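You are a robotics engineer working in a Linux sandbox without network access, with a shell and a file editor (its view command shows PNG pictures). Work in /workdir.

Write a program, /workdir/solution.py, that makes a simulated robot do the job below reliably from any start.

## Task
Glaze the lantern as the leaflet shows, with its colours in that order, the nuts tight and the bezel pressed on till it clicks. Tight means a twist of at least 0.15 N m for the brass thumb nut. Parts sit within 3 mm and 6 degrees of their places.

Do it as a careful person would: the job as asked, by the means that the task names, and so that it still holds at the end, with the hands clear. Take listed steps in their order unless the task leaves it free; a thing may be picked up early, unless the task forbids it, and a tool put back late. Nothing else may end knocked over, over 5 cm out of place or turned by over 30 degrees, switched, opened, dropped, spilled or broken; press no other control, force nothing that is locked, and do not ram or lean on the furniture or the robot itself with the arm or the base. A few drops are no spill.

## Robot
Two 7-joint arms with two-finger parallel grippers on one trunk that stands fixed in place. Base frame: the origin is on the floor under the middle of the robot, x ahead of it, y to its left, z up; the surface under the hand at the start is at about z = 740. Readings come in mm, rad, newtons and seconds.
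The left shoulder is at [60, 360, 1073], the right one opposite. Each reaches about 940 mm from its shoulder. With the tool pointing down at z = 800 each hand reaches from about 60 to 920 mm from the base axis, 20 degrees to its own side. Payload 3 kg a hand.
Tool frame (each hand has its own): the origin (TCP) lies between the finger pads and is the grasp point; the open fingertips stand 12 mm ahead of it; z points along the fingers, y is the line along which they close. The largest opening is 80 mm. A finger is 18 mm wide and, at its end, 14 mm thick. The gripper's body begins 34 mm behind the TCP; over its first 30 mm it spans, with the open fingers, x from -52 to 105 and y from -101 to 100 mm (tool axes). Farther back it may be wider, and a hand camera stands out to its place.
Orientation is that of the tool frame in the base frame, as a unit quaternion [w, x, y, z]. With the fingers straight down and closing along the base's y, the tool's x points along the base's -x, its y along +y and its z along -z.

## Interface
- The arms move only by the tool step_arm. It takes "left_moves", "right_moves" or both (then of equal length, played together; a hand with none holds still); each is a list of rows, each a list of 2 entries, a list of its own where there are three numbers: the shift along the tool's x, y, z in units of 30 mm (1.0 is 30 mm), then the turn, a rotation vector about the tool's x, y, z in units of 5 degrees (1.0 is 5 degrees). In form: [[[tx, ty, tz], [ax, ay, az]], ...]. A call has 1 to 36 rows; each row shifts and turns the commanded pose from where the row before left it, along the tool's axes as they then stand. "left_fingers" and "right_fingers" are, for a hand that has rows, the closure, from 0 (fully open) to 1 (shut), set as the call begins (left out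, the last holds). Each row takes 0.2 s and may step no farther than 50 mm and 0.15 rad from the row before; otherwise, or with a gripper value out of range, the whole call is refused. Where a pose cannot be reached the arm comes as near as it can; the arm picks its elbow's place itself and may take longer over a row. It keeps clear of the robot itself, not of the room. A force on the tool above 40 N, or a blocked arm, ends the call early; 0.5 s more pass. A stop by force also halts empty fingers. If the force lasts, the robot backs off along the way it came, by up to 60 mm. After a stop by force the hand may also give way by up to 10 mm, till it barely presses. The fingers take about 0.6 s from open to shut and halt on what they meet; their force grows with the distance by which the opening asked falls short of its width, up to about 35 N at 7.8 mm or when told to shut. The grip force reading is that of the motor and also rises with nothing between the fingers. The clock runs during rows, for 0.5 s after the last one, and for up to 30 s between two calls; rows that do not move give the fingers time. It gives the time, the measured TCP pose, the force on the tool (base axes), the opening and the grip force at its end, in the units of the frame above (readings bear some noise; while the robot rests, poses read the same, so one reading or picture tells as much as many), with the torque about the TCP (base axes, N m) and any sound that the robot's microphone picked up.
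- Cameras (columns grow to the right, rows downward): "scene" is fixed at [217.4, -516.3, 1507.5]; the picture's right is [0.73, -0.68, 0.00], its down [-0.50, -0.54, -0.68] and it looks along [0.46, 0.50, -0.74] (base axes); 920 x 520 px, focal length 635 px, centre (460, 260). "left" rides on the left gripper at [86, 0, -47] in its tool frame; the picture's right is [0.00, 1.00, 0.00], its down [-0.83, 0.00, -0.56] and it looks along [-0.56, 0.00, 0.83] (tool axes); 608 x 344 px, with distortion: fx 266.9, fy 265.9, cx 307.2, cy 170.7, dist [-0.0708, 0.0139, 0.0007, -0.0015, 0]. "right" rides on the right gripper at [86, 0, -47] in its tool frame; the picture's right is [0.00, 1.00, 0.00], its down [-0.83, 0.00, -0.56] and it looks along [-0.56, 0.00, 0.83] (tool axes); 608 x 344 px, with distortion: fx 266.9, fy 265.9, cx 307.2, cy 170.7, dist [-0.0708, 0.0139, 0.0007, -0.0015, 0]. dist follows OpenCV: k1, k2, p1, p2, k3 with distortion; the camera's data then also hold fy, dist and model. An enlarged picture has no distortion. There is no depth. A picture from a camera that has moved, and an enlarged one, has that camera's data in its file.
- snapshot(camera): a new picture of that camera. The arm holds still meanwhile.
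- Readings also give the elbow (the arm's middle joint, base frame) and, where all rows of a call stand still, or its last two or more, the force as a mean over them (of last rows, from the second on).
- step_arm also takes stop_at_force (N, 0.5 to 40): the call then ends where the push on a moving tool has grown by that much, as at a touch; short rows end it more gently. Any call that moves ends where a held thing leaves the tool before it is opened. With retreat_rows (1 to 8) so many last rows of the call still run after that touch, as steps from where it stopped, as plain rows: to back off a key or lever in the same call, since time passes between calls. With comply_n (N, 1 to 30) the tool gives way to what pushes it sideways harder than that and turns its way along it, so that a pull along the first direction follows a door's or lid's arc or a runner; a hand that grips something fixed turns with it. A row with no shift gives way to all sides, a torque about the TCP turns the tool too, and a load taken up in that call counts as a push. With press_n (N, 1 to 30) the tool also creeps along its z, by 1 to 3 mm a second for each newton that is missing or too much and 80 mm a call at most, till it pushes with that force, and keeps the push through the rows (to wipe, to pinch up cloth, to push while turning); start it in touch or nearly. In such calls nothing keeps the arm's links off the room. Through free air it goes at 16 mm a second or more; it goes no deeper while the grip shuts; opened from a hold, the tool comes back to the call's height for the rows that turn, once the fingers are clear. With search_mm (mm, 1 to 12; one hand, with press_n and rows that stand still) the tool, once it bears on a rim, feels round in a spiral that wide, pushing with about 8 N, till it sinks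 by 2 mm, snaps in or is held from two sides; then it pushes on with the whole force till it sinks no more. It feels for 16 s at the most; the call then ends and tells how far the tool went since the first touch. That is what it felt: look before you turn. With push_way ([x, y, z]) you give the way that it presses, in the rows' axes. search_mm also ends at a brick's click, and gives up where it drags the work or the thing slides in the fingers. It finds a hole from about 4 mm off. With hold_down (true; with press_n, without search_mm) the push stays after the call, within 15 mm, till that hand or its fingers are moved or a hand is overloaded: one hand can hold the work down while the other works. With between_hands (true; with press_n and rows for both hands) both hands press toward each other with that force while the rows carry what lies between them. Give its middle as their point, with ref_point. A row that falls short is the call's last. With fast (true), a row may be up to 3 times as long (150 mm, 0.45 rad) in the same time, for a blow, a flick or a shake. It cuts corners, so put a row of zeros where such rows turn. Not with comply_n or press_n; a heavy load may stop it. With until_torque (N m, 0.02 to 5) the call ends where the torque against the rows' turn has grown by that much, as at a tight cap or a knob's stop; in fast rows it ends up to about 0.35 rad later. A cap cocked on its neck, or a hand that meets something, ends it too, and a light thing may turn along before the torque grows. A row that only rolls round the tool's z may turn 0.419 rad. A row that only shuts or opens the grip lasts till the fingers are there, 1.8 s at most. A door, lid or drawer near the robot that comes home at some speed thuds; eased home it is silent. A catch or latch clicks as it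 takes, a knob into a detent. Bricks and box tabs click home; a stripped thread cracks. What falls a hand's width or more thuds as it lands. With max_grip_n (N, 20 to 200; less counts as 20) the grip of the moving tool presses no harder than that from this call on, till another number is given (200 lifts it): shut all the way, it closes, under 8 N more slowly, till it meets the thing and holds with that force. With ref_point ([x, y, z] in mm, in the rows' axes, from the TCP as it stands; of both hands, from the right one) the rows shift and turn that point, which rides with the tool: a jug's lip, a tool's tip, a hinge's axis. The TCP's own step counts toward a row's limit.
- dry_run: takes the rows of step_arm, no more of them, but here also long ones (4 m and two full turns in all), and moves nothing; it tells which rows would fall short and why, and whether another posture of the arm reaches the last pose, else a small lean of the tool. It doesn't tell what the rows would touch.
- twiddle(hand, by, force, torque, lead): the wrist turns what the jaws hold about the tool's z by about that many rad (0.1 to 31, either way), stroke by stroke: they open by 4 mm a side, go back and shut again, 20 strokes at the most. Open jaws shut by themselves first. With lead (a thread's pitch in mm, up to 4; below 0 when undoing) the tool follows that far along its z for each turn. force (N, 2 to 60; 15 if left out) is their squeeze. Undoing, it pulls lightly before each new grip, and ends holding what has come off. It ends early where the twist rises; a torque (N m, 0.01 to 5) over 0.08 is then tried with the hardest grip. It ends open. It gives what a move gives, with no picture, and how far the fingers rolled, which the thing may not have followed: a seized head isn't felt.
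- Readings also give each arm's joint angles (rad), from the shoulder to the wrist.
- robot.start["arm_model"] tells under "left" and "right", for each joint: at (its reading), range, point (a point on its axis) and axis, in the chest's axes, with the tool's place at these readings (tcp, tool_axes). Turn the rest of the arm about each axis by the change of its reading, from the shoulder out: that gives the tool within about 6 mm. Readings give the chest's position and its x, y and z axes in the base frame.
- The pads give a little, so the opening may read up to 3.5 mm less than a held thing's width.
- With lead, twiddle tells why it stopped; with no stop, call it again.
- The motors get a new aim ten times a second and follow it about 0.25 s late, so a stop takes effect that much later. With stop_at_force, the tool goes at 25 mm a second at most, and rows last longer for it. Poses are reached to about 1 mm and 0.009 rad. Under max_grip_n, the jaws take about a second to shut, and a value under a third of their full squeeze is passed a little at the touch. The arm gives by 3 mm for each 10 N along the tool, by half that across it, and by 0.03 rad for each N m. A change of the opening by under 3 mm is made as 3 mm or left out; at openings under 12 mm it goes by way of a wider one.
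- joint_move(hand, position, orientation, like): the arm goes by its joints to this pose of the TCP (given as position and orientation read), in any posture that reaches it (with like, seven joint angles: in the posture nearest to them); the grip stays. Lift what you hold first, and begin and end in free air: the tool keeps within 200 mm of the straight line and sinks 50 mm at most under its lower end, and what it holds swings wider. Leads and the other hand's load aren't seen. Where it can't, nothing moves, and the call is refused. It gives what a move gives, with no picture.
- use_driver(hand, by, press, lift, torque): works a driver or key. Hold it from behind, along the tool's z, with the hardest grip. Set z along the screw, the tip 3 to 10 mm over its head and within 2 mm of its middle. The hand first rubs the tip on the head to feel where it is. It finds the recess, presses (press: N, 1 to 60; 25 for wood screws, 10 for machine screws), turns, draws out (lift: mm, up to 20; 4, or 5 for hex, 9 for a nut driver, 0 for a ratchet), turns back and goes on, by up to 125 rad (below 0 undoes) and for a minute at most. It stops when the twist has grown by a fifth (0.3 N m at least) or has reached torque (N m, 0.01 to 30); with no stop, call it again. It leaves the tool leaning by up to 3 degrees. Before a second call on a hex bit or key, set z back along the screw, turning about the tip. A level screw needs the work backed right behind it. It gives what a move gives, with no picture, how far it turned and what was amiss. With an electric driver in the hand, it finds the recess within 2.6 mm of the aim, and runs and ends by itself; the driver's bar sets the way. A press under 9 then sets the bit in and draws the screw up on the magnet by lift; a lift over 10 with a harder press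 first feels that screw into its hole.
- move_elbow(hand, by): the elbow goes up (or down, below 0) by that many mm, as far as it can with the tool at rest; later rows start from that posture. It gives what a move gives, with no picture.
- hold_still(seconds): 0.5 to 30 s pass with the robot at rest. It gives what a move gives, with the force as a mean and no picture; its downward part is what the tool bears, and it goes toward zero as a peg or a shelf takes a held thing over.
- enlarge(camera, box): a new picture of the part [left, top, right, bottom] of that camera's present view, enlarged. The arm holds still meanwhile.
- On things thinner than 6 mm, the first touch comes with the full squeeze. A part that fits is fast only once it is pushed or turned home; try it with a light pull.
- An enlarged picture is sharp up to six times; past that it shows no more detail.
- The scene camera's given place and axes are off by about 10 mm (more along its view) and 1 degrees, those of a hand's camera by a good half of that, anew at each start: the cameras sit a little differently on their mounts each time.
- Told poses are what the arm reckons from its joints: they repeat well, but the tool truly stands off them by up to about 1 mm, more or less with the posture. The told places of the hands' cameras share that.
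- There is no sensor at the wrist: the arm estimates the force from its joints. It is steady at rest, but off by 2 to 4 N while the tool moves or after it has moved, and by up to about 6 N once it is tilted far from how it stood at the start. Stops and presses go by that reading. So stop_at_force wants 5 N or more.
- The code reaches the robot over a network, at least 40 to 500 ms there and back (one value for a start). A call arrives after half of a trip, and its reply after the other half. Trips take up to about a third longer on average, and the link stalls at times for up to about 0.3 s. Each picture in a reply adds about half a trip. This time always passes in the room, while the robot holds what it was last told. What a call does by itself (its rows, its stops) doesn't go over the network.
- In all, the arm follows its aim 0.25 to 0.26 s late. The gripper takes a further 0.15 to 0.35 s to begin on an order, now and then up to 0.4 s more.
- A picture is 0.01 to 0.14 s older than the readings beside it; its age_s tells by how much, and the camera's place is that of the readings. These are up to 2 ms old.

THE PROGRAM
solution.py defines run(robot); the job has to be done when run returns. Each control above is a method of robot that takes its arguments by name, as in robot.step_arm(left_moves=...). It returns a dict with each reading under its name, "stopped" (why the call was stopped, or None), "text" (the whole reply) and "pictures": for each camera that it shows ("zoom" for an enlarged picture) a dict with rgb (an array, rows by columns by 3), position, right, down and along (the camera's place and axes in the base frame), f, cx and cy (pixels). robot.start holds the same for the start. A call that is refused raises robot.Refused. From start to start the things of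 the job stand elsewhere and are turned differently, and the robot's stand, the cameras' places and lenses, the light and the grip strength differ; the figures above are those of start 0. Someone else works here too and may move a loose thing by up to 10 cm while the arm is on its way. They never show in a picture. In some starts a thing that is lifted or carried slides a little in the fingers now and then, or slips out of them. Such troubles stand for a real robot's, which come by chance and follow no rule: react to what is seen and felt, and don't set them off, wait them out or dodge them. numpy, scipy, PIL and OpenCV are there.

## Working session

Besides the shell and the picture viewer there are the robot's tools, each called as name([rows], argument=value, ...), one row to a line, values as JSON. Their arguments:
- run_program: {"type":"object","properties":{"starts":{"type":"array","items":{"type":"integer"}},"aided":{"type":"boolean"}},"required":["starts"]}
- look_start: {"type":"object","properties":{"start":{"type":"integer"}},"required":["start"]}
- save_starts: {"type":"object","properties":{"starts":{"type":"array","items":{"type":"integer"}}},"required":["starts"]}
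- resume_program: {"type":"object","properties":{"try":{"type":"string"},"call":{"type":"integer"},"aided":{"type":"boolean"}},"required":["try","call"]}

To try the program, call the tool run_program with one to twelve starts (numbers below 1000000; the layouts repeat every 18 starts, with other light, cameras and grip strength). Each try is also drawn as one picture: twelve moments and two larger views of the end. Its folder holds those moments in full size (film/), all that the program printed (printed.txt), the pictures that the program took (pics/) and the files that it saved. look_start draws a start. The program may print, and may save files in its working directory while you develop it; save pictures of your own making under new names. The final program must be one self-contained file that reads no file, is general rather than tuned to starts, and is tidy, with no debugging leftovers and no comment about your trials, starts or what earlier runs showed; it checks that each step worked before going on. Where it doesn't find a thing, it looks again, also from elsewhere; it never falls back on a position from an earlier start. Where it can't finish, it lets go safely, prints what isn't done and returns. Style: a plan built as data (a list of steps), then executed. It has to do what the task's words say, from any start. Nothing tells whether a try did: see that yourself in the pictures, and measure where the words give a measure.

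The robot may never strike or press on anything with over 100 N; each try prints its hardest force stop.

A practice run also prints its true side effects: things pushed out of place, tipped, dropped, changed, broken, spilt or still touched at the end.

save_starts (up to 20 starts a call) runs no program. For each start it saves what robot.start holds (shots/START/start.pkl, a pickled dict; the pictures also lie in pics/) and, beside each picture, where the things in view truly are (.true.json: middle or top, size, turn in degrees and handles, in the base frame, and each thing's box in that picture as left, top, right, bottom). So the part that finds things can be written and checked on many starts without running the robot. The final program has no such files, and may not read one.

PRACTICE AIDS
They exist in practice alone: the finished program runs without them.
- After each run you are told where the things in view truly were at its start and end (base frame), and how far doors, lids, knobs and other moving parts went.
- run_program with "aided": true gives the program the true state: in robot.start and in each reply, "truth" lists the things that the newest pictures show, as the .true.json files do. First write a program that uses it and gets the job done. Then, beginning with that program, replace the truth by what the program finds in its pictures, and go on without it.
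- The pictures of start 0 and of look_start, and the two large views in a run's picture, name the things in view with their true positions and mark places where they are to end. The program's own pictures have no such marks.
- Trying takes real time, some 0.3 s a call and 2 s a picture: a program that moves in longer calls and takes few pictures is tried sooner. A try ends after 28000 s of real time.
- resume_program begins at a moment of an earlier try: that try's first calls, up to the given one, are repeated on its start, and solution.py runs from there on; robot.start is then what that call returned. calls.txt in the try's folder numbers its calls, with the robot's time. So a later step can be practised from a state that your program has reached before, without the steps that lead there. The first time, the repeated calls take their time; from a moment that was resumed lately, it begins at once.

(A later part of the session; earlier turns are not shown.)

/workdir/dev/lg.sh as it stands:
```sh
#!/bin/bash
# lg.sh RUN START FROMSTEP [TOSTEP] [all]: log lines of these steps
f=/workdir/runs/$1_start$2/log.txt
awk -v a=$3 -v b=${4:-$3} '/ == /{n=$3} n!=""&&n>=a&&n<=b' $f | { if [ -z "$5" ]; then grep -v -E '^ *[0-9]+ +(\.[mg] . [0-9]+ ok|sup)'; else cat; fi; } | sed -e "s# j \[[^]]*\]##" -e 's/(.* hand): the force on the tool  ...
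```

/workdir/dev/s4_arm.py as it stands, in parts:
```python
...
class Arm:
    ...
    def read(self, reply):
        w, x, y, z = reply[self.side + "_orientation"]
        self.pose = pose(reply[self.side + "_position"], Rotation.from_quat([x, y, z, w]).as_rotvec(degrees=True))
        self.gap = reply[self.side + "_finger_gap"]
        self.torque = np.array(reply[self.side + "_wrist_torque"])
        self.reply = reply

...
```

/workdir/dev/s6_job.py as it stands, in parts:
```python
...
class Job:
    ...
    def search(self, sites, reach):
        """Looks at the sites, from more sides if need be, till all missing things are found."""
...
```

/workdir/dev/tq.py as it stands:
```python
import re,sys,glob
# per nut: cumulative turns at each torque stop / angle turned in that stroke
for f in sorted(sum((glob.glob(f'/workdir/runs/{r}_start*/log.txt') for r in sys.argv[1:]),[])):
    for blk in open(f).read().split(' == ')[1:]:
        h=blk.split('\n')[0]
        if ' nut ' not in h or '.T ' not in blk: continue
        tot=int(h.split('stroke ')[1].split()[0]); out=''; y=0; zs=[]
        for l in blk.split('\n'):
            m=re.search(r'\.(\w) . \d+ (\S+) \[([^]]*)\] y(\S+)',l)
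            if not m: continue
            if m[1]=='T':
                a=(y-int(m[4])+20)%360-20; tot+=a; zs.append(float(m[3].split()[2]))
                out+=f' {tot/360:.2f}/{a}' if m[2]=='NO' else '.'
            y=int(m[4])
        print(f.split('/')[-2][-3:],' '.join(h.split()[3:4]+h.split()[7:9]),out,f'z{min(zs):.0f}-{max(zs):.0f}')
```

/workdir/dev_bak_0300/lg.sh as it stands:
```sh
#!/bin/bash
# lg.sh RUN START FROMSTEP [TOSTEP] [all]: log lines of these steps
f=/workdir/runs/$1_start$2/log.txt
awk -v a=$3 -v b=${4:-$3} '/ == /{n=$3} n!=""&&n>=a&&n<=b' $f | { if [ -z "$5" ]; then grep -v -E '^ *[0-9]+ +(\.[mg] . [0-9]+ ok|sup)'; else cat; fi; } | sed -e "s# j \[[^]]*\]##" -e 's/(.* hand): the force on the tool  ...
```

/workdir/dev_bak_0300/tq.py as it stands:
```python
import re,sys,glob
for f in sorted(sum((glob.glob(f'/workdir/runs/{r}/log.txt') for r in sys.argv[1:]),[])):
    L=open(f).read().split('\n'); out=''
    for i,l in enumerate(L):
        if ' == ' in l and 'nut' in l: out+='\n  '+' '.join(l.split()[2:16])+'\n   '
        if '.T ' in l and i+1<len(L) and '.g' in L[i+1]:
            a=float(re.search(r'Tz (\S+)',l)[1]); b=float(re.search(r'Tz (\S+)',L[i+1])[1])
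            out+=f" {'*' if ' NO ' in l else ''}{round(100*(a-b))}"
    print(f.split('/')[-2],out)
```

```bash
cd /workdir; python3 dev/tq.py 020; grep -h PROOF runs/020_start*/log.txt | head -30; python3 dev/st3.py 020 | tail -40; cat dev/st3.py
```

```text
110 right tilt 15 ................. 4.59/28 4.73/52 4.77/12.. 5.44/62 5.67/82. 6.12/75 6.14/8 6.17/8 z897-899
110 right tilt 0 ....................... 6.05/19 6.07/8 6.14/23 z898-899
110 right tilt 0 ............. 3.64/49..... 5.08/67.... 6.16/29 6.24/30 6.24/1 6.25/3 z898-900
112 right tilt 20 ........................ 6.09/64 6.25/57 6.29/17 6.34/18 z897-899
112 left tilt 0 ....................... 6.03/10 6.07/13 6.11/14 z897-899
112 right tilt 0 ....................... 6.07/24 6.15/31 6.19/12 6.27/30 6.46/68 6.54/31 6.64/35 6.74/34 6.74/1 z897-899
115 right tilt 20 ....................... 6.21/75 6.22/3 6.22/3 z896-898
115 left tilt 0 ....................... 6.19/67 6.19/2 6.20/1 z896-898
115 right tilt 0 ....................... 6.21/76 6.22/4 6.22/1 z896-897
118 right tilt 10 .................... 5.31/21... 6.07/4 6.13/22 6.22/30 6.30/30 6.39/33 6.48/31 6.48/1 z896-898
118 right tilt 0 ....................... 6.02/7 6.03/4 6.07/12 z896-898
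118 right tilt 0 ................... 5.04/12.... 6.09/18 6.15/22 6.21/24 z897-898
119 right tilt 20 .......................... 6.19/68 6.27/29 6.35/29. 6.58/2 6.67/32 6.75/31. 7.16/68 7.26/33 7.36/39 7.40/12 7.42/7 z898-900
119 left tilt 0 ....................... 6.04/17 6.09/19 6.14/19 z897-899
119 right tilt 0 ....................... 6.05/19 6.12/25 6.19/26 6.26/24 6.34/30 6.42/27 6.51/34 6.58/25. 6.84/1 6.92/29 6.92/1. 7.25/29 7.25/1 7.25/1 z896-898
122 right tilt 20 ....................... 6.02/10 6.06/14 6.09/12 z896-898
122 left tilt 0 ....................... 6.03/10 6.09/23. 6.41/22 6.41/1 6.42/3 z896-898
122 right tilt 0 ................... 5.12/43... 6.06/67 6.07/5 6.10/11 z896-897
123 right tilt 15 ....................... 6.04/10 6.07/11 6.12/18 z897-899
123 right tilt 0 ....................... 6.04/14 6.06/7 6.23/60 6.39/59 6.46/23 z897-899
123 right tilt 0 ..................... 5.64/52. 6.07/63 6.07/1 6.07/0 z898-899
139 right tilt 20 ............................... 6.72/19 6.77/17 6.93/57 7.09/57 7.14/20 z896-899
139 left tilt 15 ..................... 6.20/29 6.27/25 6.28/3 z897-898
139 right tilt 0 ....................... 6.08/27 6.09/2 6.17/30 6.17/1 z897-898
 900  PROOF ['-0.27 0.31 -0.07 g31.4', '-0.19 0.12 -0.15 g32.1']
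1160  PROOF ['0.03 -0.14 -0.08 g32.0', '0.09 -0.06 0.00 g31.7']
1444  PROOF ['0.12 0.08 -0.04 g32.1', '0.07 0.13 0.03 g31.3']
 780  PROOF ['0.08 0.08 0.03 g31.8', '0.26 0.08 0.05 g32.2']
1076  PROOF ['-0.10 0.26 -0.00 g32.5', '-0.03 0.20 -0.03 g32.1']
1381  PROOF ['0.05 0.24 0.10 g32.1', '0.17 0.21 0.07 g32.0']
 731  PROOF ['0.14 0.30 0.10 g44.7', '-0.03 0.57 0.13 g44.8']
1020  PROOF ['0.04 0.34 0.10 g45.6', '0.01 0.36 0.35 g45.0']
1272  PROOF ['-0.14 0.38 0.10 g44.4', '-0.09 0.37 0.04 g44.8']
 889  PROOF ['0.01 -0.02 -0.13 g34.1', '-0.12 -0.00 -0.06 g33.8']
1149  PROOF ['-0.04 0.11 0.20 g34.0', '-0.09 0.15 -0.04 g34.6']
1416  PROOF ['-0.06 0.05 0.15 g33.7', '0.00 -0.17 -0.06 g34.1']
 804  PROOF ['-0.07 0.04 -0.10 g31.8', '0.14 -0.01 -0.03 g32.1']
1075  PROOF ['0.02 -0.02 0.00 g31.8', '0.00 -0.10 -0.07 g31.9']
1482  PROOF ['0.07 0.09 0.04 g32.3', '0.03 0.08 0.02 g32.0']
 948  PROOF ['0.03 0.26 -0.07 g35.5', '0.02 0.21 -0.00 g36.1']
1276  PROOF ['-0.12 0.03 -0.03 g35.7', '-0.11 -0.09 -0.07 g36.4']
1570  PROOF ['0.25 0.44 0.03 g35.7', '-0.09 0.21 -0.19 g36.1']
 752  PROOF ['0.18 0.33 0.15 g31.9', '0.11 0.27 0.08 g32.4']
1015  PROOF ['-0.05 0.11 0.08 g32.5', '0.15 0.07 0.03 g31.8']
1260  PROOF ['-0.10 0.11 -0.01 g31.7', '0.14 0.24 0.05 g32.0']
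 880  PROOF ['0.02 -0.19 -0.08 g33.0', '0.11 -0.04 -0.00 g32.2']
1134  PROOF ['-0.06 -0.14 -0.20 g33.1', '0.09 -0.01 -0.20 g33.0']
1386  PROOF ['0.05 0.02 0.06 g32.6', '0.02 0.12 0.03 g32.8']
109  | p180 t-0.9 r-0.4 z-1.3 1 | p240 t+1.1 r+0.5 z-1.7 3 | p300 t-0.4 r-0.1 z-1.0 3 | p0 t-1.3 r-0.0 z-0.9 -1 | p60 t-0.3 r+0.3 z-0.3 1 | p120 t+0.2 r+0.6 z-0.6 2 | f0 t-1.3 r+0.1 z-0.8 3 | f60 t-0.2 r-0.5 z-0.1 3 | f300 t-0.4 r+0.8 z-0.6 2 | f120 t-0.3 r+0.6 z-1.7 5,6,34,8,6,38,34,38,14
110  | p180 t+0.4 r-0.7 z+0.0 -0 | p240 t+0.2 r+0.1 z-0.9 3 | p300 t+0.4 r+0.5 z-1.2 10,3 | p0 t-0.1 r+1.0 z-0.5 3 | p60 t+1.2 r+1.1 z-0.8 2 | p120 t-0.2 r-0.8 z-0.4 2 | f0 t+0.8 r+0.4 z-0.3 3 | f60 t+0.5 r+1.1 z-0.0 3 | f300 t+0.7 r+0.3 z-0.2 2 | f120 t-0.4 r-0.9 z-2.0 5,5,5,2 | f240 t+0.5 r+0.1 z-1.2 3 | f180 t+0.8 r-0.2 z-0.2 2
112  | p180 t+0.2 r-0.3 z+0.0 2 | p240 t+0.1 r+0.0 z-1.1 3 | p300 t+0.9 r-0.5 z-0.9 3 | p0 t+0.2 r-0.5 z-0.7 1 | p60 t+2.9 r+0.9 z+0.6 101,97,97,101,97,101,96,1 | p120 t+0.1 r+0.6 z+0.2 2 | f0 t+0.6 r-0.4 z-1.7 5,3 | f60 t+0.7 r-0.3 z-1.0 3 | f300 t+0.8 r-0.4 z-0.2 3 | f120 t+0.4 r+0.6 z+0.2 2 | f240 t+0.1 r+0.1 z-0.0 2 | f180 t-0.7 r+0.2 z-0.3 2
115  | p180 t-0.1 r-0.1 z-0.9 3 | p240 t-0.5 r-0.3 z-1.1 3 | p300 t-1.0 r+1.1 z-0.9 3 | p0 t-0.5 r+0.2 z-0.6 0 | p60 t-1.4 r-0.9 z-0.3 2 | p120 t+0.2 r-0.7 z-0.2 2 | f0 t+0.0 r+0.7 z-0.1 2 | f60 t-0.1 r+0.5 z-0.3 2 | f300 t-0.8 r+0.6 z-0.1 2 | f120 t+0.2 r-0.8 z+0.1 3 | f240 t-0.3 r-0.7 z-0.7 3 | f180 t-0.4 r+0.2 z-0.7 3
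118  | p180 t-1.3 r-0.4 z-0.4 -0 | p240 t-1.3 r-0.3 z-0.6 3 | p300 t-0.9 r+1.4 z-0.5 2 | p0 t-0.6 r+1.1 z-1.8 -1 | p60 t-1.2 r+0.2 z-1.4 2 | p120 t-0.3 r+0.4 z-0.1 2 | f0 t-1.0 r+0.7 z-1.0 2 | f60 t-0.4 r+0.8 z-0.6 3 | f300 t-1.2 r+0.7 z-0.5 2 | f120 t-0.8 r-0.6 z-1.9 4 | f240 t-0.9 r+0.6 z-0.6 3 | f180 t+0.6 r-0.1 z-0.8 3
119  | p180 t-0.4 r+0.3 z-1.1 2 | p240 t+0.7 r+0.4 z-1.2 3 | p300 t-0.1 r-0.4 z+0.0 2 | p0 t-0.5 r+0.6 z-0.7 -0 | p60 t-0.7 r-0.2 z-0.9 0 | p120 t-0.5 r+0.4 z-1.0 3 | f0 t-0.1 r+0.6 z-0.9 2 | f60 t-0.5 r-0.2 z-0.9 3 | f300 t+0.3 r-0.4 z+0.1 2 | f120 t+0.1 r+0.4 z-0.4 2 | f240 t-0.2 r-0.2 z-1.1 3 | f180 t-1.0 r+0.3 z-0.6 2
121  | p180 t-0.2 r+0.1 z-0.5 -0 | p240 t-1.7 r-0.5 z-1.1 0 | p300 t-0.0 r+0.8 z-0.5 3 | p0E t-0.0 r-0.4 z-0.1 -0 | p60 t+0.2 r+0.5 z-0.8 -1 | p120 t+0.1 r+0.5 z-0.4 3 | f0E t-0.6 r-1.3 z+0.3 0 | f60 t+1.4 r+0.2 z-1.0 3 | f300 t-1.0 r+0.3 z-0.2 3 | f120 t+0.0 r+0.9 z-2.7 5,5,33,37,5,6,34,37,14
122  | p180 t-0.4 r+0.5 z-0.5 2 | p240 t-0.9 r-0.8 z+0.3 2 | p300 t+0.3 r-0.5 z-1.4 2 | p0 t+0.2 r+0.1 z-0.2 -1 | p60 t+0.2 r-0.2 z-1.0 0 | p120 t+0.1 r-0.2 z-0.9 3 | f0 t-0.2 r-0.8 z-0.3 2 | f60 t-0.8 r+0.1 z-0.8 3 | f300 t-0.1 r-0.5 z-0.3 2 | f120 t+0.0 r+0.9 z-0.2 3 | f240 t-0.4 r-0.5 z-0.8 3 | f180 t-0.5 r+0.6 z-0.1 3
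123  | p180 t-0.3 r-0.2 z-0.8 2 | p240 t+0.5 r+0.5 z-0.8 4 | p300 t-0.5 r+0.8 z-0.5 3 | p0 t-0.6 r+0.7 z-1.9 3 | p60 t-0.1 r-0.2 z-1.6 3 | p120 t+0.5 r-0.4 z+0.4 2 | f0 t-0.2 r+0.8 z-0.4 2 | f60 t-0.9 r+0.3 z-1.0 3 | f300 t+0.1 r+0.4 z+0.3 2 | f120 t+0.6 r+0.1 z+0.3 2 | f240 t+0.3 r+0.9 z-1.1 3 | f180 t-0.4 r+0.4 z-0.2 4
124  | p180 t+0.4 r+0.3 z-1.1 1 | p240 t+0.1 r+0.1 z-1.0 2 | p300 t-0.0 r+0.8 z-0.8 2 | p0 t-0.3 r+0.9 z-0.5 3 | p60 t+0.8 r+0.2 z-0.9 3 | p120 t-0.0 r-0.1 z-0.4 2 | f0 t-0.1 r+0.2 z-0.1 3 | f60 t-1.1 r-1.2 z-2.4 37,38,4,37,36,38,35,37,14
125  | p180 t-0.6 r-0.3 z-0.4 2 | p240 t+1.0 r+0.5 z-0.6 3 | p300 t+0.1 r-0.5 z-0.3 2 | p0 t+0.1 r-0.6 z-0.3 0 | p60 t-0.0 r+0.0 z-0.7 0 | p120 t-0.0 r-0.1 z-0.7 2 | f0 t+0.4 r+0.2 z-0.5 2 | f60 t-0.8 r+0.1 z-0.8 3 | f300 t-0.0 r+0.1 z+0.5 2 | f120 t-0.6 r+0.6 z-0.1 2 | f240 t+0.5 r+0.2 z-0.2 2 | f180 t-0.1 r-0.2 z-0.4 2
139  | p180 t-0.5 r-0.5 z-0.9 3 | p240 t+0.1 r-1.1 z-1.2 0 | p300 t+0.5 r+0.2 z-0.5 2 | p0E t+1.1 r-0.1 z-0.1 -1 | p60 t+0.7 r+0.9 z-0.9 1 | p120 t-0.4 r+0.3 z-1.5 -1 | f0E t+0.9 r+0.2 z+0.1 1 | f60 t+1.0 r+1.0 z+0.6 2 | f300 t+0.6 r+0.1 z-0.8 3 | f120 t-0.8 r+0.1 z-0.4 2 | f240 t-1.0 r-1.0 z-0.7 4 | f180 t-0.4 r+0.2 z-0.4 3
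pane 72 rms t r z [0.71 0.57 0.86] mean [-0.07  0.1  -0.7 ] tries [ 0 70  1  0  0  0  0  0  1]
   -120.0 12 mean [-0.06 -0.06 -0.92] sd [0.85 0.5  0.46] tries 1.0
   -60.0 12 mean [-0.06  0.29 -0.71] sd [0.54 0.68 0.38] tries 1.1
   -0.0 12 mean [-0.19  0.25 -0.69] sd [0.57 0.57 0.57] tries 1.0
   60.0 12 mean [ 0.21  0.21 -0.75] sd [1.1  0.55 0.54] tries 1.6
   120.0 12 mean [-0.03  0.04 -0.47] sd [0.27 0.49 0.5 ] tries 1.0
   180.0 12 mean [-0.31 -0.14 -0.66] sd [0.48 0.35 0.41] tries 1.0
frieze 64 rms t r z [0.63 0.57 0.85] mean [-0.12  0.13 -0.55] tries [ 0 59  1  0  1  0  0  0  0  3]
   -120.0 9 mean [-0.17 -0.04 -0.71] sd [0.53 0.57 0.38] tries 1.0
   -60.0 11 mean [-0.09  0.17 -0.18] sd [0.65 0.44 0.36] tries 1.0
   -0.0 12 mean [-0.07  0.12 -0.47] sd [0.65 0.62 0.53] tries 1.1
   60.0 12 mean [-0.09  0.17 -0.69] sd [0.78 0.62 0.7 ] tries 1.7
   120.0 11 mean [-0.14  0.18 -0.8 ] sd [0.45 0.64 1.01] tries 2.7
   180.0 9 mean [-0.23  0.16 -0.41] sd [0.55 0.26 0.23] tries 1.0
import re,glob,sys,numpy as np
# per plate: tangential error before / after the first hover fit (relative to the frame's own error), tries, end heights
def vec(s): return np.array(s.split(),float)
rows=[]
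for f in sorted(sum((glob.glob(f'/workdir/runs/{r}_start*/log.txt') for r in sys.argv[1:]),[])):
    txt=open(f).read(); st=int(re.search(r'start(\d+)',f)[1]); out=''
    for blk in txt.split(' == ')[1:]:
        h=blk.split('\n')[0]
        if 'pane' not in h and 'frieze' not in h: continue
        a=float(re.search(r'(pane|frieze) (\S+)',h)[2]); t=np.array([-np.sin(np.radians(a)),np.cos(np.radians(a)),0]); r=np.array([t[1],-t[0],0])
        hov=re.findall(r'hover v\d+ sup (\S+) d \[([^]]*)\] base d \[([^]]*)\] at \[([^]]*)\] true-est \[([^]]*)\]',blk)
        F=re.findall(r'\.F . \d+ (\S+) \[[^]]*\] y\S+ e \[([^]]*)\]',blk)[1:]
        if not hov: continue
        s,d,bd,at,te=hov[0]; d,at,te=vec(d),vec(at),vec(te)
        Ft=np.array([770,round(at[1]/50)*50,760.]) if st%18!=13 else np.array([786.,-69.6,760])
        rel=te-(Ft-at[:3]); rows.append(('frieze' in h,a,rel@t,rel@r,rel[2],d[1],len(F),' w3 ' in h))
        out+=f' | {"f" if "frieze" in h else "p"}{a%360:.0f}{"" if " w3 " in h else "E"} t{rel@t:+.1f} r{rel@r:+.1f} z{rel[2]:+.1f} '+','.join(f'{vec(e)[2]:.0f}' for ok,e in F)
    print(st,out)
R=np.array(rows,float)
for k in (0,1):
    X=R[R[:,0]==k]; print('frieze' if k else 'pane',len(X),'rms t r z',np.sqrt((X[:,2:5]**2).mean(0)).round(2),'mean',X[:,2:5].mean(0).round(2),'tries',np.bincount(X[:,6].astype(int)))
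    for a in sorted(set(X[:,1])):
        Y=X[X[:,1]==a]; print('  ',a,len(Y),'mean',Y[:,2:5].mean(0).round(2),'sd',Y[:,2:5].std(0).round(2),'tries',Y[:,6].mean().round(1))
```

```bash
cd /workdir; cat dev/st2.py; python3 dev/st2.py 018 019 020 | cut -c1-260; for f in runs/0{18,19,20}_start*/log.txt; do grep -B4 -A0 'LOST' $f | grep -v sup | sed -e "s# j \[[^]]*\]##" | cut -c1-220 | sed "s#^#$(echo $f | cut -d/ -f2) #"; done | head -90
```

```text
import re,glob,sys
# per start: slide in the fingers seen at the first hover of each pick, and losses
for f in sorted(sum((glob.glob(f'/workdir/runs/{r}_start*/log.txt') for r in sys.argv[1:]),[])):
    out=[]; first=False
    for l in open(f):
        if ' == ' in l: name=l.split()[3][:2]; first=True
        elif ' hover ' in l:
            z=float(re.search(r' d \[(\S+) (\S+) (\S+)',l)[3])
            if first: out.append(name+(f'({z:.0f})' if abs(z)>1.8 else ''))
            elif abs(z)>1.8: out[-1]+=f'({z:.0f})'
            first=False
        elif 'LOST' in l: out.append('*'+name+':'+l.split()[-1].upper())
    print(f.split('/')[-2],' '.join(out))
018_start0 ca ch or gr(2) bl or gr bl(-6) fr fr fr fr fr fr ro *nu:WAS *nu:OUT *nu:FINGERS *nu:FINGERS *nu:FINGERS
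018_start11 ca
018_start12 *ca:FINGERS ca ch or gr bl or gr bl fr(-6) fr fr(-3) fr(2) fr fr ro nu *nu:FINGERS nu
018_start13 ca ch or
018_start3 ca ch or gr(2) bl or gr bl(-6) fr fr fr fr fr fr(-2) ro nu nu(-2) nu(-5)(5) ro be
018_start5 ca ch or gr bl or gr(-7) bl fr fr fr fr(2) fr fr ro *nu:FINGERS nu nu *nu:FINGERS nu *nu:FINGERS nu(4) *nu:FINGERS *nu:FINGERS *nu:WAS
018_start6 ca ch or gr bl or gr bl fr fr(-2) fr fr fr fr ro nu
018_start8 ca ch or gr bl or gr bl fr fr fr fr fr fr ro nu nu nu ro be
019_start18 ca ch ro nu nu
019_start20 ca ch ro nu
019_start22 ca ch ro nu nu nu ro be
019_start23 *ca:FINGERS ca ch ro nu nu
019_start25 ca *ch:OUT ch ro nu
019_start26 ca *ch:WAS ch ro nu
019_start27 ca ch ro *nu:FINGERS nu nu(-2) nu ro be
019_start29 ca ch ro(-4) nu
019_start30 ca ch ro nu
019_start31 ca ch ro(-5) nu nu
019_start32 ca ch ro nu nu *nu:FINGERS *nu:OUT *nu:WAS *nu:OUT
019_start49 ca ch ro *nu:NUT nu *nu:FINGERS *nu:OUT
020_start109 ca ch or gr bl or gr bl fr fr fr fr
020_start110 ca(-3) ch or gr bl(-7) or gr bl fr(-2) fr fr fr(-2) fr fr ro nu nu nu *ro:OUT
020_start112 ca ch or(-4) gr bl or(-10) gr bl fr(-6) fr fr fr fr fr ro nu nu *nu:FINGERS nu ro be
020_start115 ca ch or gr bl or gr bl fr fr fr fr fr fr ro nu nu nu ro be(-2)
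020_start118 ca ch or(2) gr(3) bl(2) or(2) gr(2) bl fr fr fr fr fr fr *ro:FINGERS ro nu nu nu ro be
020_start119 ca ch or gr bl or gr(2) bl fr fr fr fr fr fr ro nu nu nu ro be(-3)
020_start121 ca ch or gr(2) bl or(-4) gr(-8) bl fr fr fr fr(4)
020_start122 ca(-3) *ch:FINGERS ch or gr(-2) bl or gr bl fr fr fr(-3) fr fr fr ro nu nu(3) nu ro be
020_start123 ca ch or gr(2) bl or gr bl fr fr fr fr fr fr ro nu nu nu ro be
020_start124 ca ch or gr bl or(-6) gr bl fr fr(2)
020_start125 ca ch or gr bl(-6) or gr bl fr fr fr fr(-4) fr(-3) fr ro(-3) *nu:OUT *nu:FINGERS *nu:FINGERS *nu:FINGERS *nu:FINGERS
020_start139 ca ch or gr bl or gr bl fr fr fr(-3) fr(-4) fr fr ro nu nu nu ro be
018_start0  499    .m l 13 ok [598.3 560.1 1028.9] y0 e [-1.7 0.1 0.4] 0.3 F [0 -3 -3] Tz 0.06 gap 0.0 
018_start0  501    .m r 9 ok [620.2 -155.3 846.0] y60 e [0.4 0.0 0.1] 0.3 F [-2 -1 -1] Tz 0.15 gap 34.3 
018_start0  501  pick d [0.0 0.0 0.0 -0.0 0.0 0.0] 
018_start0  501  LOST the nut is not where it was
018_start0 --
018_start0  522    .g r 1 ok [620.4 -100.5 776.0] y45 e [0.3 0.5 -0.0] 0.1 F [-0 -0 -1] Tz 0.15 gap 21.1 
018_start0  523    .m r 3 ok [620.1 -101.0 795.9] y45 e [0.0 0.0 -0.1] 0.1 F [-0 0 -4] Tz 0.08 gap 21.1 
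018_start0  523  pick d [0.2 -0.5 0.3 -0.0 0.0 -0.0] 
018_start0  524    .m r 12 NO [620.1 -101.3 910.3] y45 e [-211.5 -36.0 -4.9] 25.3 F [1 -0 -2] Tz -0.05 gap 0.0 row 4 (right hand): the held thing left the tool; the commanded pose is now the
018_start0  524  LOST the nut slipped out
018_start0 --
018_start0  542    .m r 2 ok [629.9 -103.2 797.8] y45 e [0.5 -0.1 0.6] 0.3 F [1 0 -1] Tz 0.03 gap 34.0 
018_start0  544    .F r 5 ok [630.1 -103.4 775.0] y45 e [0.7 -0.3 -0.2] 0.3 F [0 -0 -2] Tz 0.13 gap 34.0 
018_start0  545    .g r 1 ok [630.1 -103.4 774.8] y45 e [0.7 -0.3 -0.4] 0.5 F [1 0 -2] Tz 0.22 gap 16.8 
018_start0  545  pick d [0.1 2.3 0.2 -0.0 -0.0 0.0] 
018_start0  545  LOST the nut is not in the fingers
018_start0 --
018_start0  566    .m r 2 ok [628.6 -104.4 797.7] y45 e [0.1 0.3 0.7] 0.2 F [0 2 -2] Tz 0.01 gap 34.0 
018_start0  567    .F r 5 ok [628.7 -104.0 775.1] y45 e [0.2 0.7 0.1] 0.2 F [1 -0 -1] Tz 0.05 gap 34.0 
018_start0  568    .g r 1 ok [628.8 -104.0 775.4] y45 e [0.3 0.7 0.4] 0.4 F [2 -0 -1] Tz 0.18 gap 16.8 
018_start0  568  pick d [0.6 1.3 -0.0 -0.0 0.0 -0.0] 
018_start0  568  LOST the nut is not in the fingers
018_start0 --
018_start0  588    .m r 2 ok [627.3 -104.5 797.1] y45 e [0.1 0.3 0.1] 0.1 F [0 -0 -1] Tz 0.14 gap 34.0 
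018_start0  590    .F r 5 ok [627.3 -104.1 774.9] y45 e [0.1 0.7 -0.1] 0.1 F [-1 1 -1] Tz -0.03 gap 34.0 
018_start0  591    .g r 1 ok [627.3 -104.1 775.0] y45 e [0.1 0.7 0.0] 0.1 F [-0 1 -1] Tz -0.01 gap 16.8 
018_start0  591  pick d [0.6 1.7 -0.0 -0.0 -0.0 0.0] 
018_start0  591  LOST the nut is not in the fingers
018_start12  122    .F l 5 ok [751.1 252.3 835.8] y-60 e [0.4 0.3 0.7] 0.2 F [0 1 -0] Tz 0.15 gap 54.5 
018_start12  124    .g l 1 ok [750.9 252.4 835.7] y-60 e [0.2 0.4 0.6] 0.2 F [0 2 -0] Tz 0.14 gap 34.9 
018_start12  126    .m l 3 NO [750.3 252.2 855.4] y-60 e [-0.4 0.2 0.3] 0.2 F [0 1 -2] Tz -0.02 gap 3.9 row 3 (left hand): the held thing left the tool; the commanded pose is now the 
018_start12  126  pick d [0.4 0.4 0.3 0.0 0.0 -0.0] true-est [-0.9 -1.5 -2.7]
018_start12  126  LOST the candle is not in the fingers
018_start12 --
018_start12 1020    .T r 12 NO [823.6 -16.5 902.5] y17 e [-4.4 -2.7 0.5] 37.8 F [-0 2 0] Tz 0.00 gap 16.0 row 8 (right hand): the held thing left the tool; the commanded pose is now the
018_start12 1022    .g r 1 ok [824.3 -16.8 901.4] y17 e [0.7 -0.3 -1.1] 0.2 F [-1 2 0] Tz 0.06 gap 27.9 
018_start12 1023    .m r 3 NO [832.6 -17.9 907.0] y69 e [3.5 -1.3 5.0] 0.7 F [8 2 7] Tz -0.05 gap 28.1 
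018_start12 1025    .g r 1 ok [831.6 -19.2 907.5] y69 e [-1.0 -1.3 0.5] 0.6 F [5 -3 8] Tz 0.04 gap 16.8 
018_start12 1025  LOST the nut is not in the fingers
018_start5  562    .F r 5 ok [619.1 -256.2 777.4] y60 e [-0.0 -0.6 0.1] 0.2 F [-1 2 2] Tz -0.01 gap 33.8 
018_start5  563    .g r 1 ok [619.1 -256.2 777.3] y60 e [-0.0 -0.6 0.0] 0.4 F [-0 2 2] Tz 0.00 gap 21.1 
018_start5  564    .m r 3 ok [618.9 -255.4 796.9] y60 e [-0.2 0.2 -0.4] 0.4 F [0 -1 -1] Tz -0.09 gap 13.9 
018_start5  564  pick d [-1.1 -0.4 -0.1 -0.0 -0.0 -0.0] 
018_start5  564  LOST the nut is not in the fingers
018_start5 --
018_start5  915    .T r 14 ok [711.2 -165.3 903.1] y95 e [0.5 0.9 1.5] 0.3 F [-1 0 6] Tz -0.02 gap 20.5 
018_start5  917    .g r 1 ok [711.1 -165.3 903.1] y95 e [0.4 0.9 1.5] 0.3 F [1 0 1] Tz 0.02 gap 27.6 
018_start5  919    .m r 5 ok [711.8 -165.4 901.8] y-159 e [1.6 -1.3 0.2] 0.7 F [2 -2 1] Tz 0.00 gap 27.9 
018_start5  920    .g r 1 ok [710.9 -163.1 901.6] y-160 e [0.7 1.0 0.0] 0.3 F [1 2 0] Tz -0.06 gap 16.7 
018_start5  920  LOST the nut is not in the fingers
018_start5 --
018_start5  973    HEARD ['heard: thud']
018_start5  973    .g r 1 ok [709.7 -156.1 901.9] y96 e [0.6 -0.4 0.0] 0.2 F [-0 -0 -1] Tz 0.00 gap 27.6 
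018_start5  975    .m r 5 NO [709.5 -172.0 895.3] y-161 e [0.9 -8.2 -6.4] 0.6 F [1 4 0] Tz -0.13 gap 27.9 
018_start5  976    .g r 1 ok [708.3 -167.9 895.2] y-161 e [-1.2 4.1 -0.1] 0.5 F [-3 9 3] Tz -0.05 gap 17.1 
018_start5  976  LOST the nut is not in the fingers
018_start5 --
018_start5 1032    .T r 17 NO [714.9 -165.1 902.2] y-86 e [1.8 3.2 6.3] 0.6 F [2 4 8] Tz 0.00 gap 21.1 
018_start5 1034    .g r 1 ok [714.8 -165.1 902.7] y-86 e [-0.1 0.0 0.5] 0.1 F [0 2 1] Tz -0.05 gap 27.0 
018_start5 1035    .m r 6 NO [711.6 -166.9 893.2] y-60 e [-4.1 -12.2 -2.7] 104.1 F [1 1 1] Tz 0.03 gap 27.0 row 3 (right hand): the force on the tool passed its limit at 40 N (the reading
018_start5 1036    .g r 1 ok [711.5 -166.6 893.1] y-60 e [-0.1 0.3 -0.1] 0.2 F [1 1 3] Tz 0.05 gap 16.1 
018_start5 1036  LOST the nut is not in the fingers
018_start5 --
018_start5 1060    .F r 5 ok [605.7 -20.2 774.7] y75 e [0.0 0.4 -1.1] 0.1 F [-0 2 2] Tz 0.02 gap 34.1 
018_start5 1061    .g r 1 ok [604.0 -19.8 774.6] y75 e [-1.7 0.8 -1.2] 0.2 F [-2 0 2] Tz 0.11 gap 20.1 
018_start5 1063    .m r 3 NO [605.5 -20.4 795.3] y75 e [-0.2 0.2 -0.5] 0.2 F [1 1 -1] Tz 0.03 gap 0.0 row 3 (right hand): the held thing left the tool; the commanded pose is now the
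018_start5 1063  pick d [0.1 -3.2 -0.2 0.0 -0.0 -0.0] 
018_start5 1063  LOST the nut is not in the fingers
018_start5 --
018_start5 1073 == 16 nut -0 right cost 24 w22 tilt 0 drop 0.0 stroke 105 from [-100 90] call 545 wall 3503
018_start5 1082    .m r 18 ok [671.1 -106.9 846.6] y-15 e [-0.1 -0.2 0.4] 0.3 F [0 2 0] Tz 0.07 gap 34.1 
018_start5 1082  pick d [-2.7 -1.4 -0.1 0.0 -0.0 0.0] 
018_start5 1082  LOST the nut is not where it was
019_start23  108    .F r 5 ok [749.9 100.7 834.0] y30 e [0.4 -0.2 0.7] 0.2 F [-1 -1 -1] Tz 0.04 gap 53.5 
019_start23  109    .g r 1 ok [749.9 100.7 834.1] y30 e [0.4 -0.2 0.8] 0.2 F [-1 -1 -1] Tz 0.03 gap 34.6 
019_start23  111    .m r 3 NO [749.3 100.7 853.6] y30 e [-0.2 -0.2 0.3] 0.2 F [-1 -0 -1] Tz -0.04 gap 5.2 row 3 (right hand): the held thing left the tool; the commanded pose is now the
019_start23  111  pick d [1.8 0.6 -0.8 -0.0 -0.0 -0.0] true-est [-0.2 -1.3 -0.8]
019_start23  111  LOST the candle is not in the fingers
019_start25  139    .m l 3 ok [841.7 182.0 872.2] y-60 e [0.0 -0.1 -0.7] 0.3 F [-1 1 -4] Tz -0.07 gap 50.4 
019_start25  139  pick d [0.3 1.3 -0.5 0.0 -0.0 0.0] true-est [-0.4 -0.9 -1.3]
019_start25  140    HEARD ['heard: thud']
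019_start25  140    .m l 13 NO [827.5 126.7 993.6] y-60 e [58.1 224.4 23.2] 0.4 F [-1 -0 -0] Tz -0.04 gap 14.8 row 5 (left hand): the held thing left the tool; the commanded pose is now the 
019_start25  140  LOST the chimney slipped out
019_start26  137    .m l 17 ok [600.2 560.5 1026.8] y-0 e [0.2 0.5 -2.6] 0.4 F [1 -1 -2] Tz -0.14 gap 0.0 
019_start26  140    .m r 11 ok [839.6 30.0 921.8] y45 e [0.3 -0.2 -0.4] 0.1 F [0 -2 1] Tz 0.05 gap 68.7 
019_start26  140  pick d [0.5 -0.1 0.0 0.0 0.0 -0.0] true-est [-40.9 29.8 -0.6]
019_start26  140  LOST the chimney is not where it was
019_start27  196    .F r 5 ok [618.4 -154.8 778.4] y60 e [-0.1 0.7 0.5] 0.2 F [0 4 1] Tz -0.01 gap 34.3 
019_start27  197    .g r 1 ok [618.5 -155.3 778.3] y60 e [0.0 0.2 0.4] 0.2 F [1 2 2] Tz 0.01 gap 21.1 
019_start27  198    .m r 3 NO [618.2 -155.0 798.2] y60 e [-0.3 0.5 0.3] 0.2 F [0 3 -2] Tz -0.01 gap 0.0 row 3 (right hand): the held thing left the tool; the commanded pose is now the
```

```bash
cd /workdir; dev/lg.sh 020 110 18 19 all | cut -c1-200 | head -50; ls runs/020_start125 | head -20; ls runs/020_start125/film
```

```text
1447 == 18 roundel -0 right cost 12 w45 tilt 10 drop 4.6 stroke 0 from [-19 200] call 733 wall 4481
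1453 .m l 14 ok [598.5 560.8 1031.0] y0 e [-1.5 0.8 0.0] 0.3 F [-0 0 -1] Tz 0.06 Tt 0.06 gap 0.0 
1456 .m r 12 ok [752.1 48.8 861.6] y60 e [0.2 -0.2 -0.6] 0.3 F [0 1 1] Tz -0.06 Tt -0.05 gap 63.0 
1456 sup roundel [122] 0.92
1458 .m r 2 ok [748.4 50.3 814.0] y60 e [-0.3 0.4 -0.2] 0.1 F [1 0 0] Tz 0.15 Tt 0.14 gap 63.0 
1459 .F r 5 ok [748.5 50.2 792.8] y60 e [-0.2 0.3 0.6] 0.2 F [2 2 1] Tz 0.19 Tt 0.20 gap 63.0 
1461 .g r 1 ok [748.5 50.1 792.6] y60 e [-0.2 0.2 0.4] 0.1 F [2 2 1] Tz 0.19 Tt 0.20 gap 43.2 
1463 .m r 3 ok [748.5 50.2 812.5] y60 e [-0.2 0.3 0.3] 0.1 F [1 -0 -1] Tz -0.12 Tt -0.15 gap 43.2 
1463 pick d [-3.1 0.9 0.0 -0.0 0.0 -0.0] true-est [1.0 -0.3 -1.4]
1466 .m r 10 NO [771.1 -151.6 944.1] y59 e [0.1 -0.4 -0.6] 0.2 F [0 -1 0] Tz 0.14 Tt 0.11 gap 0.0 row 10 (right hand): the held thing left the tool; the commanded pose is
1466 LOST the roundel slipped out
1467 .g r 1 ok [771.1 -151.5 944.1] y59 e [0.0 0.1 0.0] 0.1 F [0 -1 0] Tz 0.14 Tt 0.12 gap 12.1 
1468 .m r 3 ok [771.2 -151.5 974.6] y59 e [0.1 0.1 0.5] 0.0 F [0 0 -0] Tz 0.00 Tt -0.01 gap 12.1 
1472 .m r 14 ok [600.0 -560.2 1031.3] y0 e [0.0 -0.2 0.3] 0.5 F [-1 -0 -0] Tz 0.10 Tt 0.10 gap 12.1 
1476 .m l 16 ok [646.6 20.7 1014.0] y16 e [0.1 -0.7 -0.8] 0.2 F [0 0 0] Tz 0.12 Tt 0.12 gap 0.0 
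1479 .m l 8 ok [660.5 109.8 1014.4] y-34 e [-0.5 -0.5 -0.4] 0.2 F [-0 -2 -0] Tz 0.15 Tt 0.15 gap 0.0 
1482 .m l 8 ok [738.2 156.8 1014.3] y-84 e [-0.1 0.5 -0.5] 0.3 F [-1 0 -1] Tz 0.05 Tt 0.05 gap 0.0 
1482 found [] wall 4516
1486 .m l 11 ok [644.0 67.8 1015.1] y-9 e [0.1 0.3 0.3] 0.2 F [0 -1 0] Tz -0.02 Tt -0.02 gap 0.0 
1490 .m l 16 ok [791.9 143.9 1014.6] y-124 e [0.3 0.5 -0.2] 0.4 F [-1 1 1] Tz 0.24 Tt 0.24 gap 0.0 
1490 found [] wall 4525
1497 .m l 19 ok [618.2 22.1 1015.1] y15 e [0.4 -0.7 0.3] 0.3 F [1 -2 -0] Tz 0.06 Tt 0.06 gap 0.0 
1500 .m l 8 ok [634.2 111.2 1014.8] y-35 e [0.5 -0.2 -0.0] 0.1 F [-1 -0 -1] Tz 0.18 Tt 0.18 gap 0.0 
1502 .m l 8 ok [711.4 155.9 1014.2] y-85 e [-0.4 -0.2 -0.6] 0.4 F [-1 -1 1] Tz 0.04 Tt 0.04 gap 0.0 
1506 .m l 13 ok [600.6 560.6 1030.2] y-0 e [0.6 0.6 -0.8] 0.3 F [-1 -2 -0] Tz 0.07 Tt 0.07 gap 0.0 
1509 .m r 9 ok [639.5 -283.3 1014.3] y-39 e [0.0 0.4 -0.5] 0.2 F [1 -1 1] Tz -0.03 Tt -0.03 gap 0.0 
1512 .m r 8 ok [617.9 -370.0 1014.9] y11 e [0.2 -0.4 0.1] 0.1 F [0 2 -1] Tz 0.10 Tt 0.10 gap 0.0 
1514 .m r 8 ok [669.6 -441.2 1014.7] y61 e [0.0 0.3 -0.1] 0.3 F [1 2 -0] Tz 0.05 Tt 0.05 gap 0.0 
1514 found [] wall 4550
1520 .m r 9 ok [599.5 -560.9 1030.8] y-0 e [-0.5 -0.9 -0.2] 0.2 F [0 1 1] Tz 0.01 Tt 0.01 gap 0.0 
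1524 .m l 15 ok [615.2 68.2 1015.3] y-10 e [-0.7 -0.7 0.5] 0.3 F [0 0 -0] Tz 0.10 Tt 0.10 gap 0.0 
1528 .m l 16 ok [782.0 137.4 1015.0] y-125 e [-0.1 0.4 0.2] 0.4 F [-1 0 0] Tz 0.16 Tt 0.16 gap 0.0 
1533 .m l 17 ok [601.0 560.7 1030.4] y-0 e [1.0 0.7 -0.6] 0.3 F [1 -1 -0] Tz 0.10 Tt 0.10 gap 0.0 
1535 .m r 8 ok [619.0 -323.4 1014.9] y-14 e [-0.1 0.9 0.1] 0.2 F [-1 1 0] Tz -0.04 Tt -0.04 gap 0.0 
1540 .m r 16 ok [740.8 -453.5 1014.8] y101 e [0.4 -0.5 0.0] 0.1 F [2 0 -0] Tz -0.02 Tt -0.02 gap 0.0 
1540 found [] wall 4576
1546 .m r 14 ok [599.9 -560.6 1029.7] y0 e [-0.1 -0.6 -1.3] 0.4 F [2 2 -0] Tz -0.12 Tt -0.12 gap 0.0 
1546 END wall 4580
calls.txt
film
film.png
log.txt
pics
printed.txt
solution.py
state00.pkl
state01.pkl
state02.pkl
state03.pkl
state04.pkl
state05.pkl
state06.pkl
state07.pkl
state08.pkl
state09.pkl
state10.pkl
state11.pkl
state12.pkl
00_0s.png
01_37s.png
02_59s.png
03_111s.png
04_139s.png
05_183s.png
06_218s.png
07_279s.png
08_349s.png
09_434s.png
10_512s.png
11_604s.png
```

```bash
cd /workdir; grep -c "CONFIRM FAIL" runs/020_start*/log.txt; grep -h -B1 "CONFIRM FAIL" runs/020_start*/log.txt | cut -c1-200; python3 - <<'E'
import cv2,numpy as np
fs=['020_start125/v100','020_start125/v101','020_start125/v113','020_start110/v122','020_start115/v133','020_start110/v124']
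import glob
ims=[cv2.imread(f'/workdir/runs/{f}.png') for f in fs]
import re
l=open('/workdir/runs/020_start115/log.txt').read(); n=int(re.search(r'sup candle \[(\d+)\]',l)[1]); ims.append(cv2.imread(f'/workdir/runs/020_start115/v{n:03d}.png'));ims.append(cv2.imread(f'/workdir/runs/020_start115/v{n+2:03d}.png'))
cv2.imwrite('/workdir/pics/a.png',np.vstack([np.hstack(ims[i:i+2]) for i in range(0,8,2)]))
E
```

```text
runs/020_start109/log.txt:0
runs/020_start110/log.txt:0
runs/020_start112/log.txt:0
runs/020_start115/log.txt:0
runs/020_start118/log.txt:0
runs/020_start119/log.txt:0
runs/020_start121/log.txt:0
runs/020_start122/log.txt:0
runs/020_start123/log.txt:0
runs/020_start124/log.txt:0
runs/020_start125/log.txt:0
runs/020_start139/log.txt:0
```

View /workdir/pics/a.png

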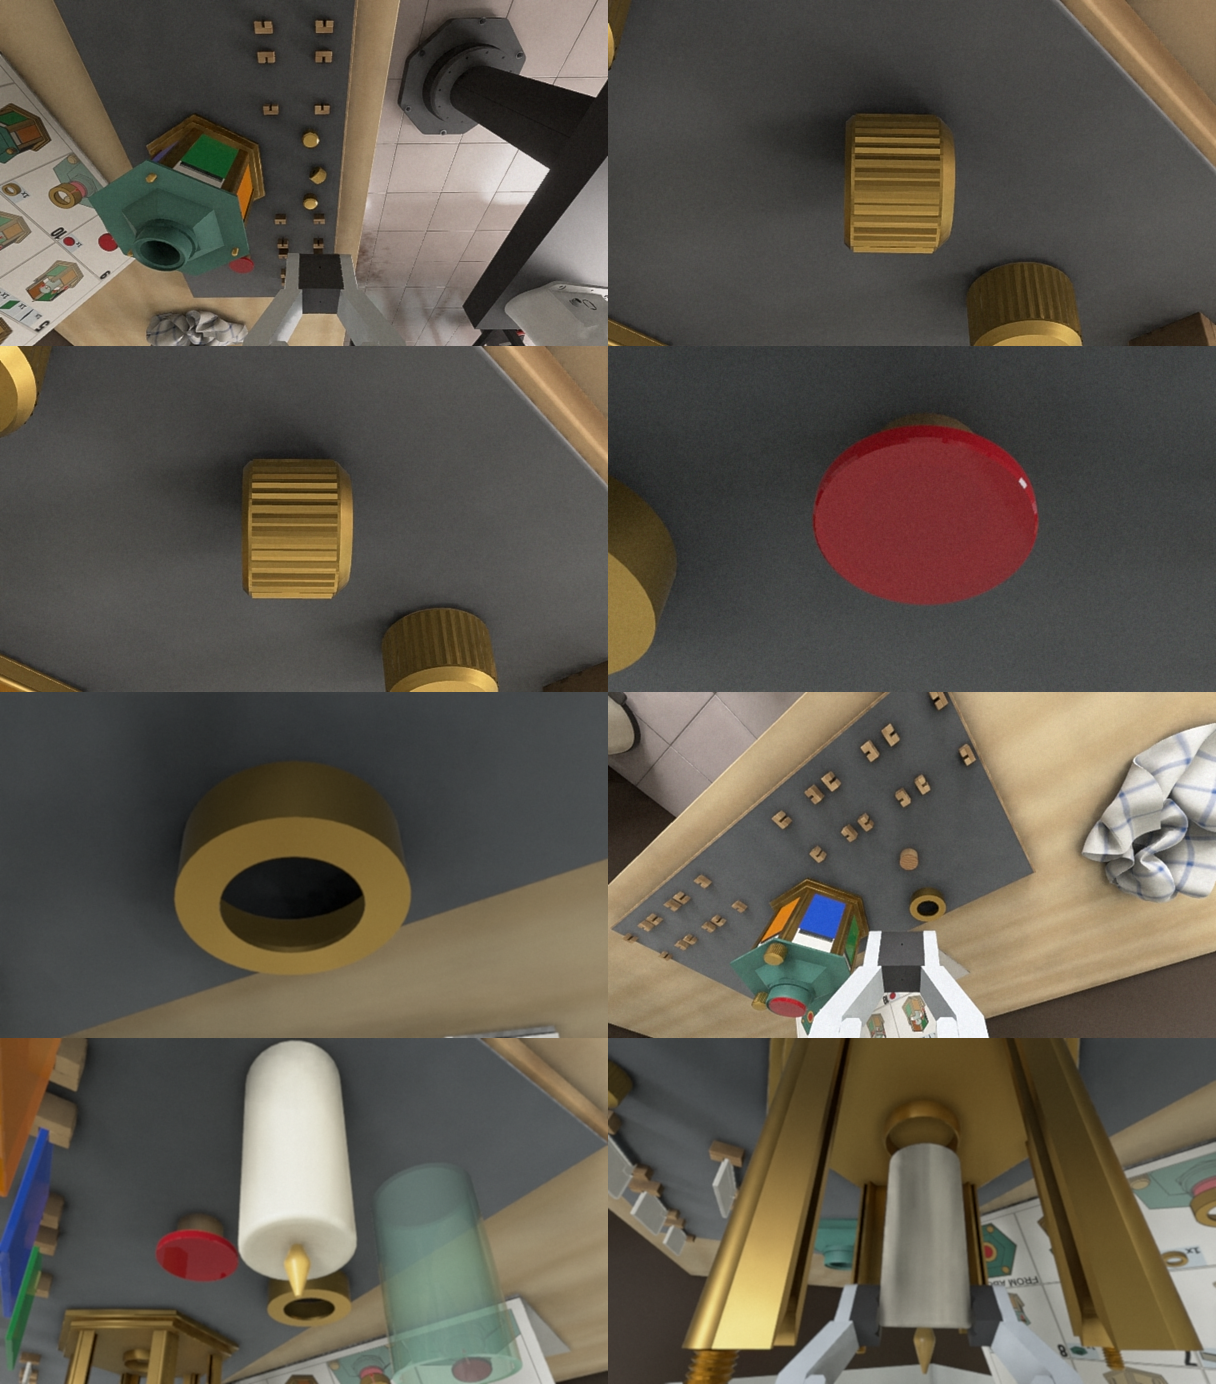

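```bash
cd /workdir; cat > dev/st4.py <<'E'
import re,glob,sys,numpy as np
R={}
for f in sorted(sum((glob.glob(f'/workdir/runs/{r}_start*/log.txt') for r in sys.argv[1:]),[])):
    for blk in open(f).read().split(' == ')[1:]:
        k=blk.split()[1]; k='pane' if k in('orange','green','blue') else k
        m=re.search(r'check v\d+ sup (\S+) d \[([^]]*)\] base d \[([^]]*)\]',blk)
        if m:
            d=np.array(m[2].split(),float); b=np.array(m[3].split(),float); R.setdefault(k,[]).append([float(m[1]),np.hypot(*d[:2]),d[2]-b[2],np.hypot(*b[:2])])
for k,v in R.items():
    v=np.array(v); print(k,len(v),'sup min/med',v[:,0].min(),np.median(v[:,0]),'lat max',np.sort(v[:,1])[-3:].round(1),'z',v[:,2].min().round(1),np.median(v[:,2]).round(1),v[:,2].max().round(1),'base',np.sort(v[:,3])[-3:].round(1))
E
python3 dev/st4.py 020; grep -h "hover" runs/020_start*/log.txt | awk '{print $5}' | sort -n | head -12 | tr '\n' ' '; cat runs/020_start110/printed.txt | tail -5; ls runs/020_start110/pics | head -3; cat runs/020_start110/calls.txt | tail -3
```

```text
candle 12 sup min/med 0.47 0.595 lat max [0.6 0.8 1. ] z 0.8 1.0 1.5 base [0.4 0.5 0.6]
chimney 12 sup min/med 0.5 0.595 lat max [0.8 0.8 0.9] z 1.0 1.1 1.5 base [0.4 0.6 0.8]
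pane 72 sup min/med 0.26 0.53 lat max [0.7 0.7 0.9] z -1.6 -0.4 1.4 base [0.8 1.  1.3]
frieze 61 sup min/med 0.3 0.54 lat max [0.7 0.7 0.7] z -1.2 0.2 1.1 base [0.7 0.8 0.9]
roof 9 sup min/med 0.5 0.59 lat max [0.7 0.7 0.7] z -0.1 0.4 0.5 base [0.7 0.7 0.9]
nut 24 sup min/med 0.32 0.46 lat max [1.4 1.5 2.2] z -0.3 0.8 2.2 base [1.3 1.4 1.7]
roundel 7 sup min/med 0.69 0.78 lat max [0.4 0.6 0.8] z 0.8 1.2 1.5 base [0.3 0.5 0.5]
bezel 7 sup min/med 0.42 0.49 lat max [0.4 0.6 0.6] z 1.3 2.1 2.8 base [0.3 0.4 1.1]
0.24 0.27 0.29 0.31 0.31 0.32 0.34 0.36 0.37 0.38 0.38 0.39 Stopped: no roundel was found. Not fitted: roundel, bezel.
000_left.json
000_left.png
000_right.json
776 1539.6 s step_arm
777 1539.8 s enlarge
778 1546.0 s step_arm
```

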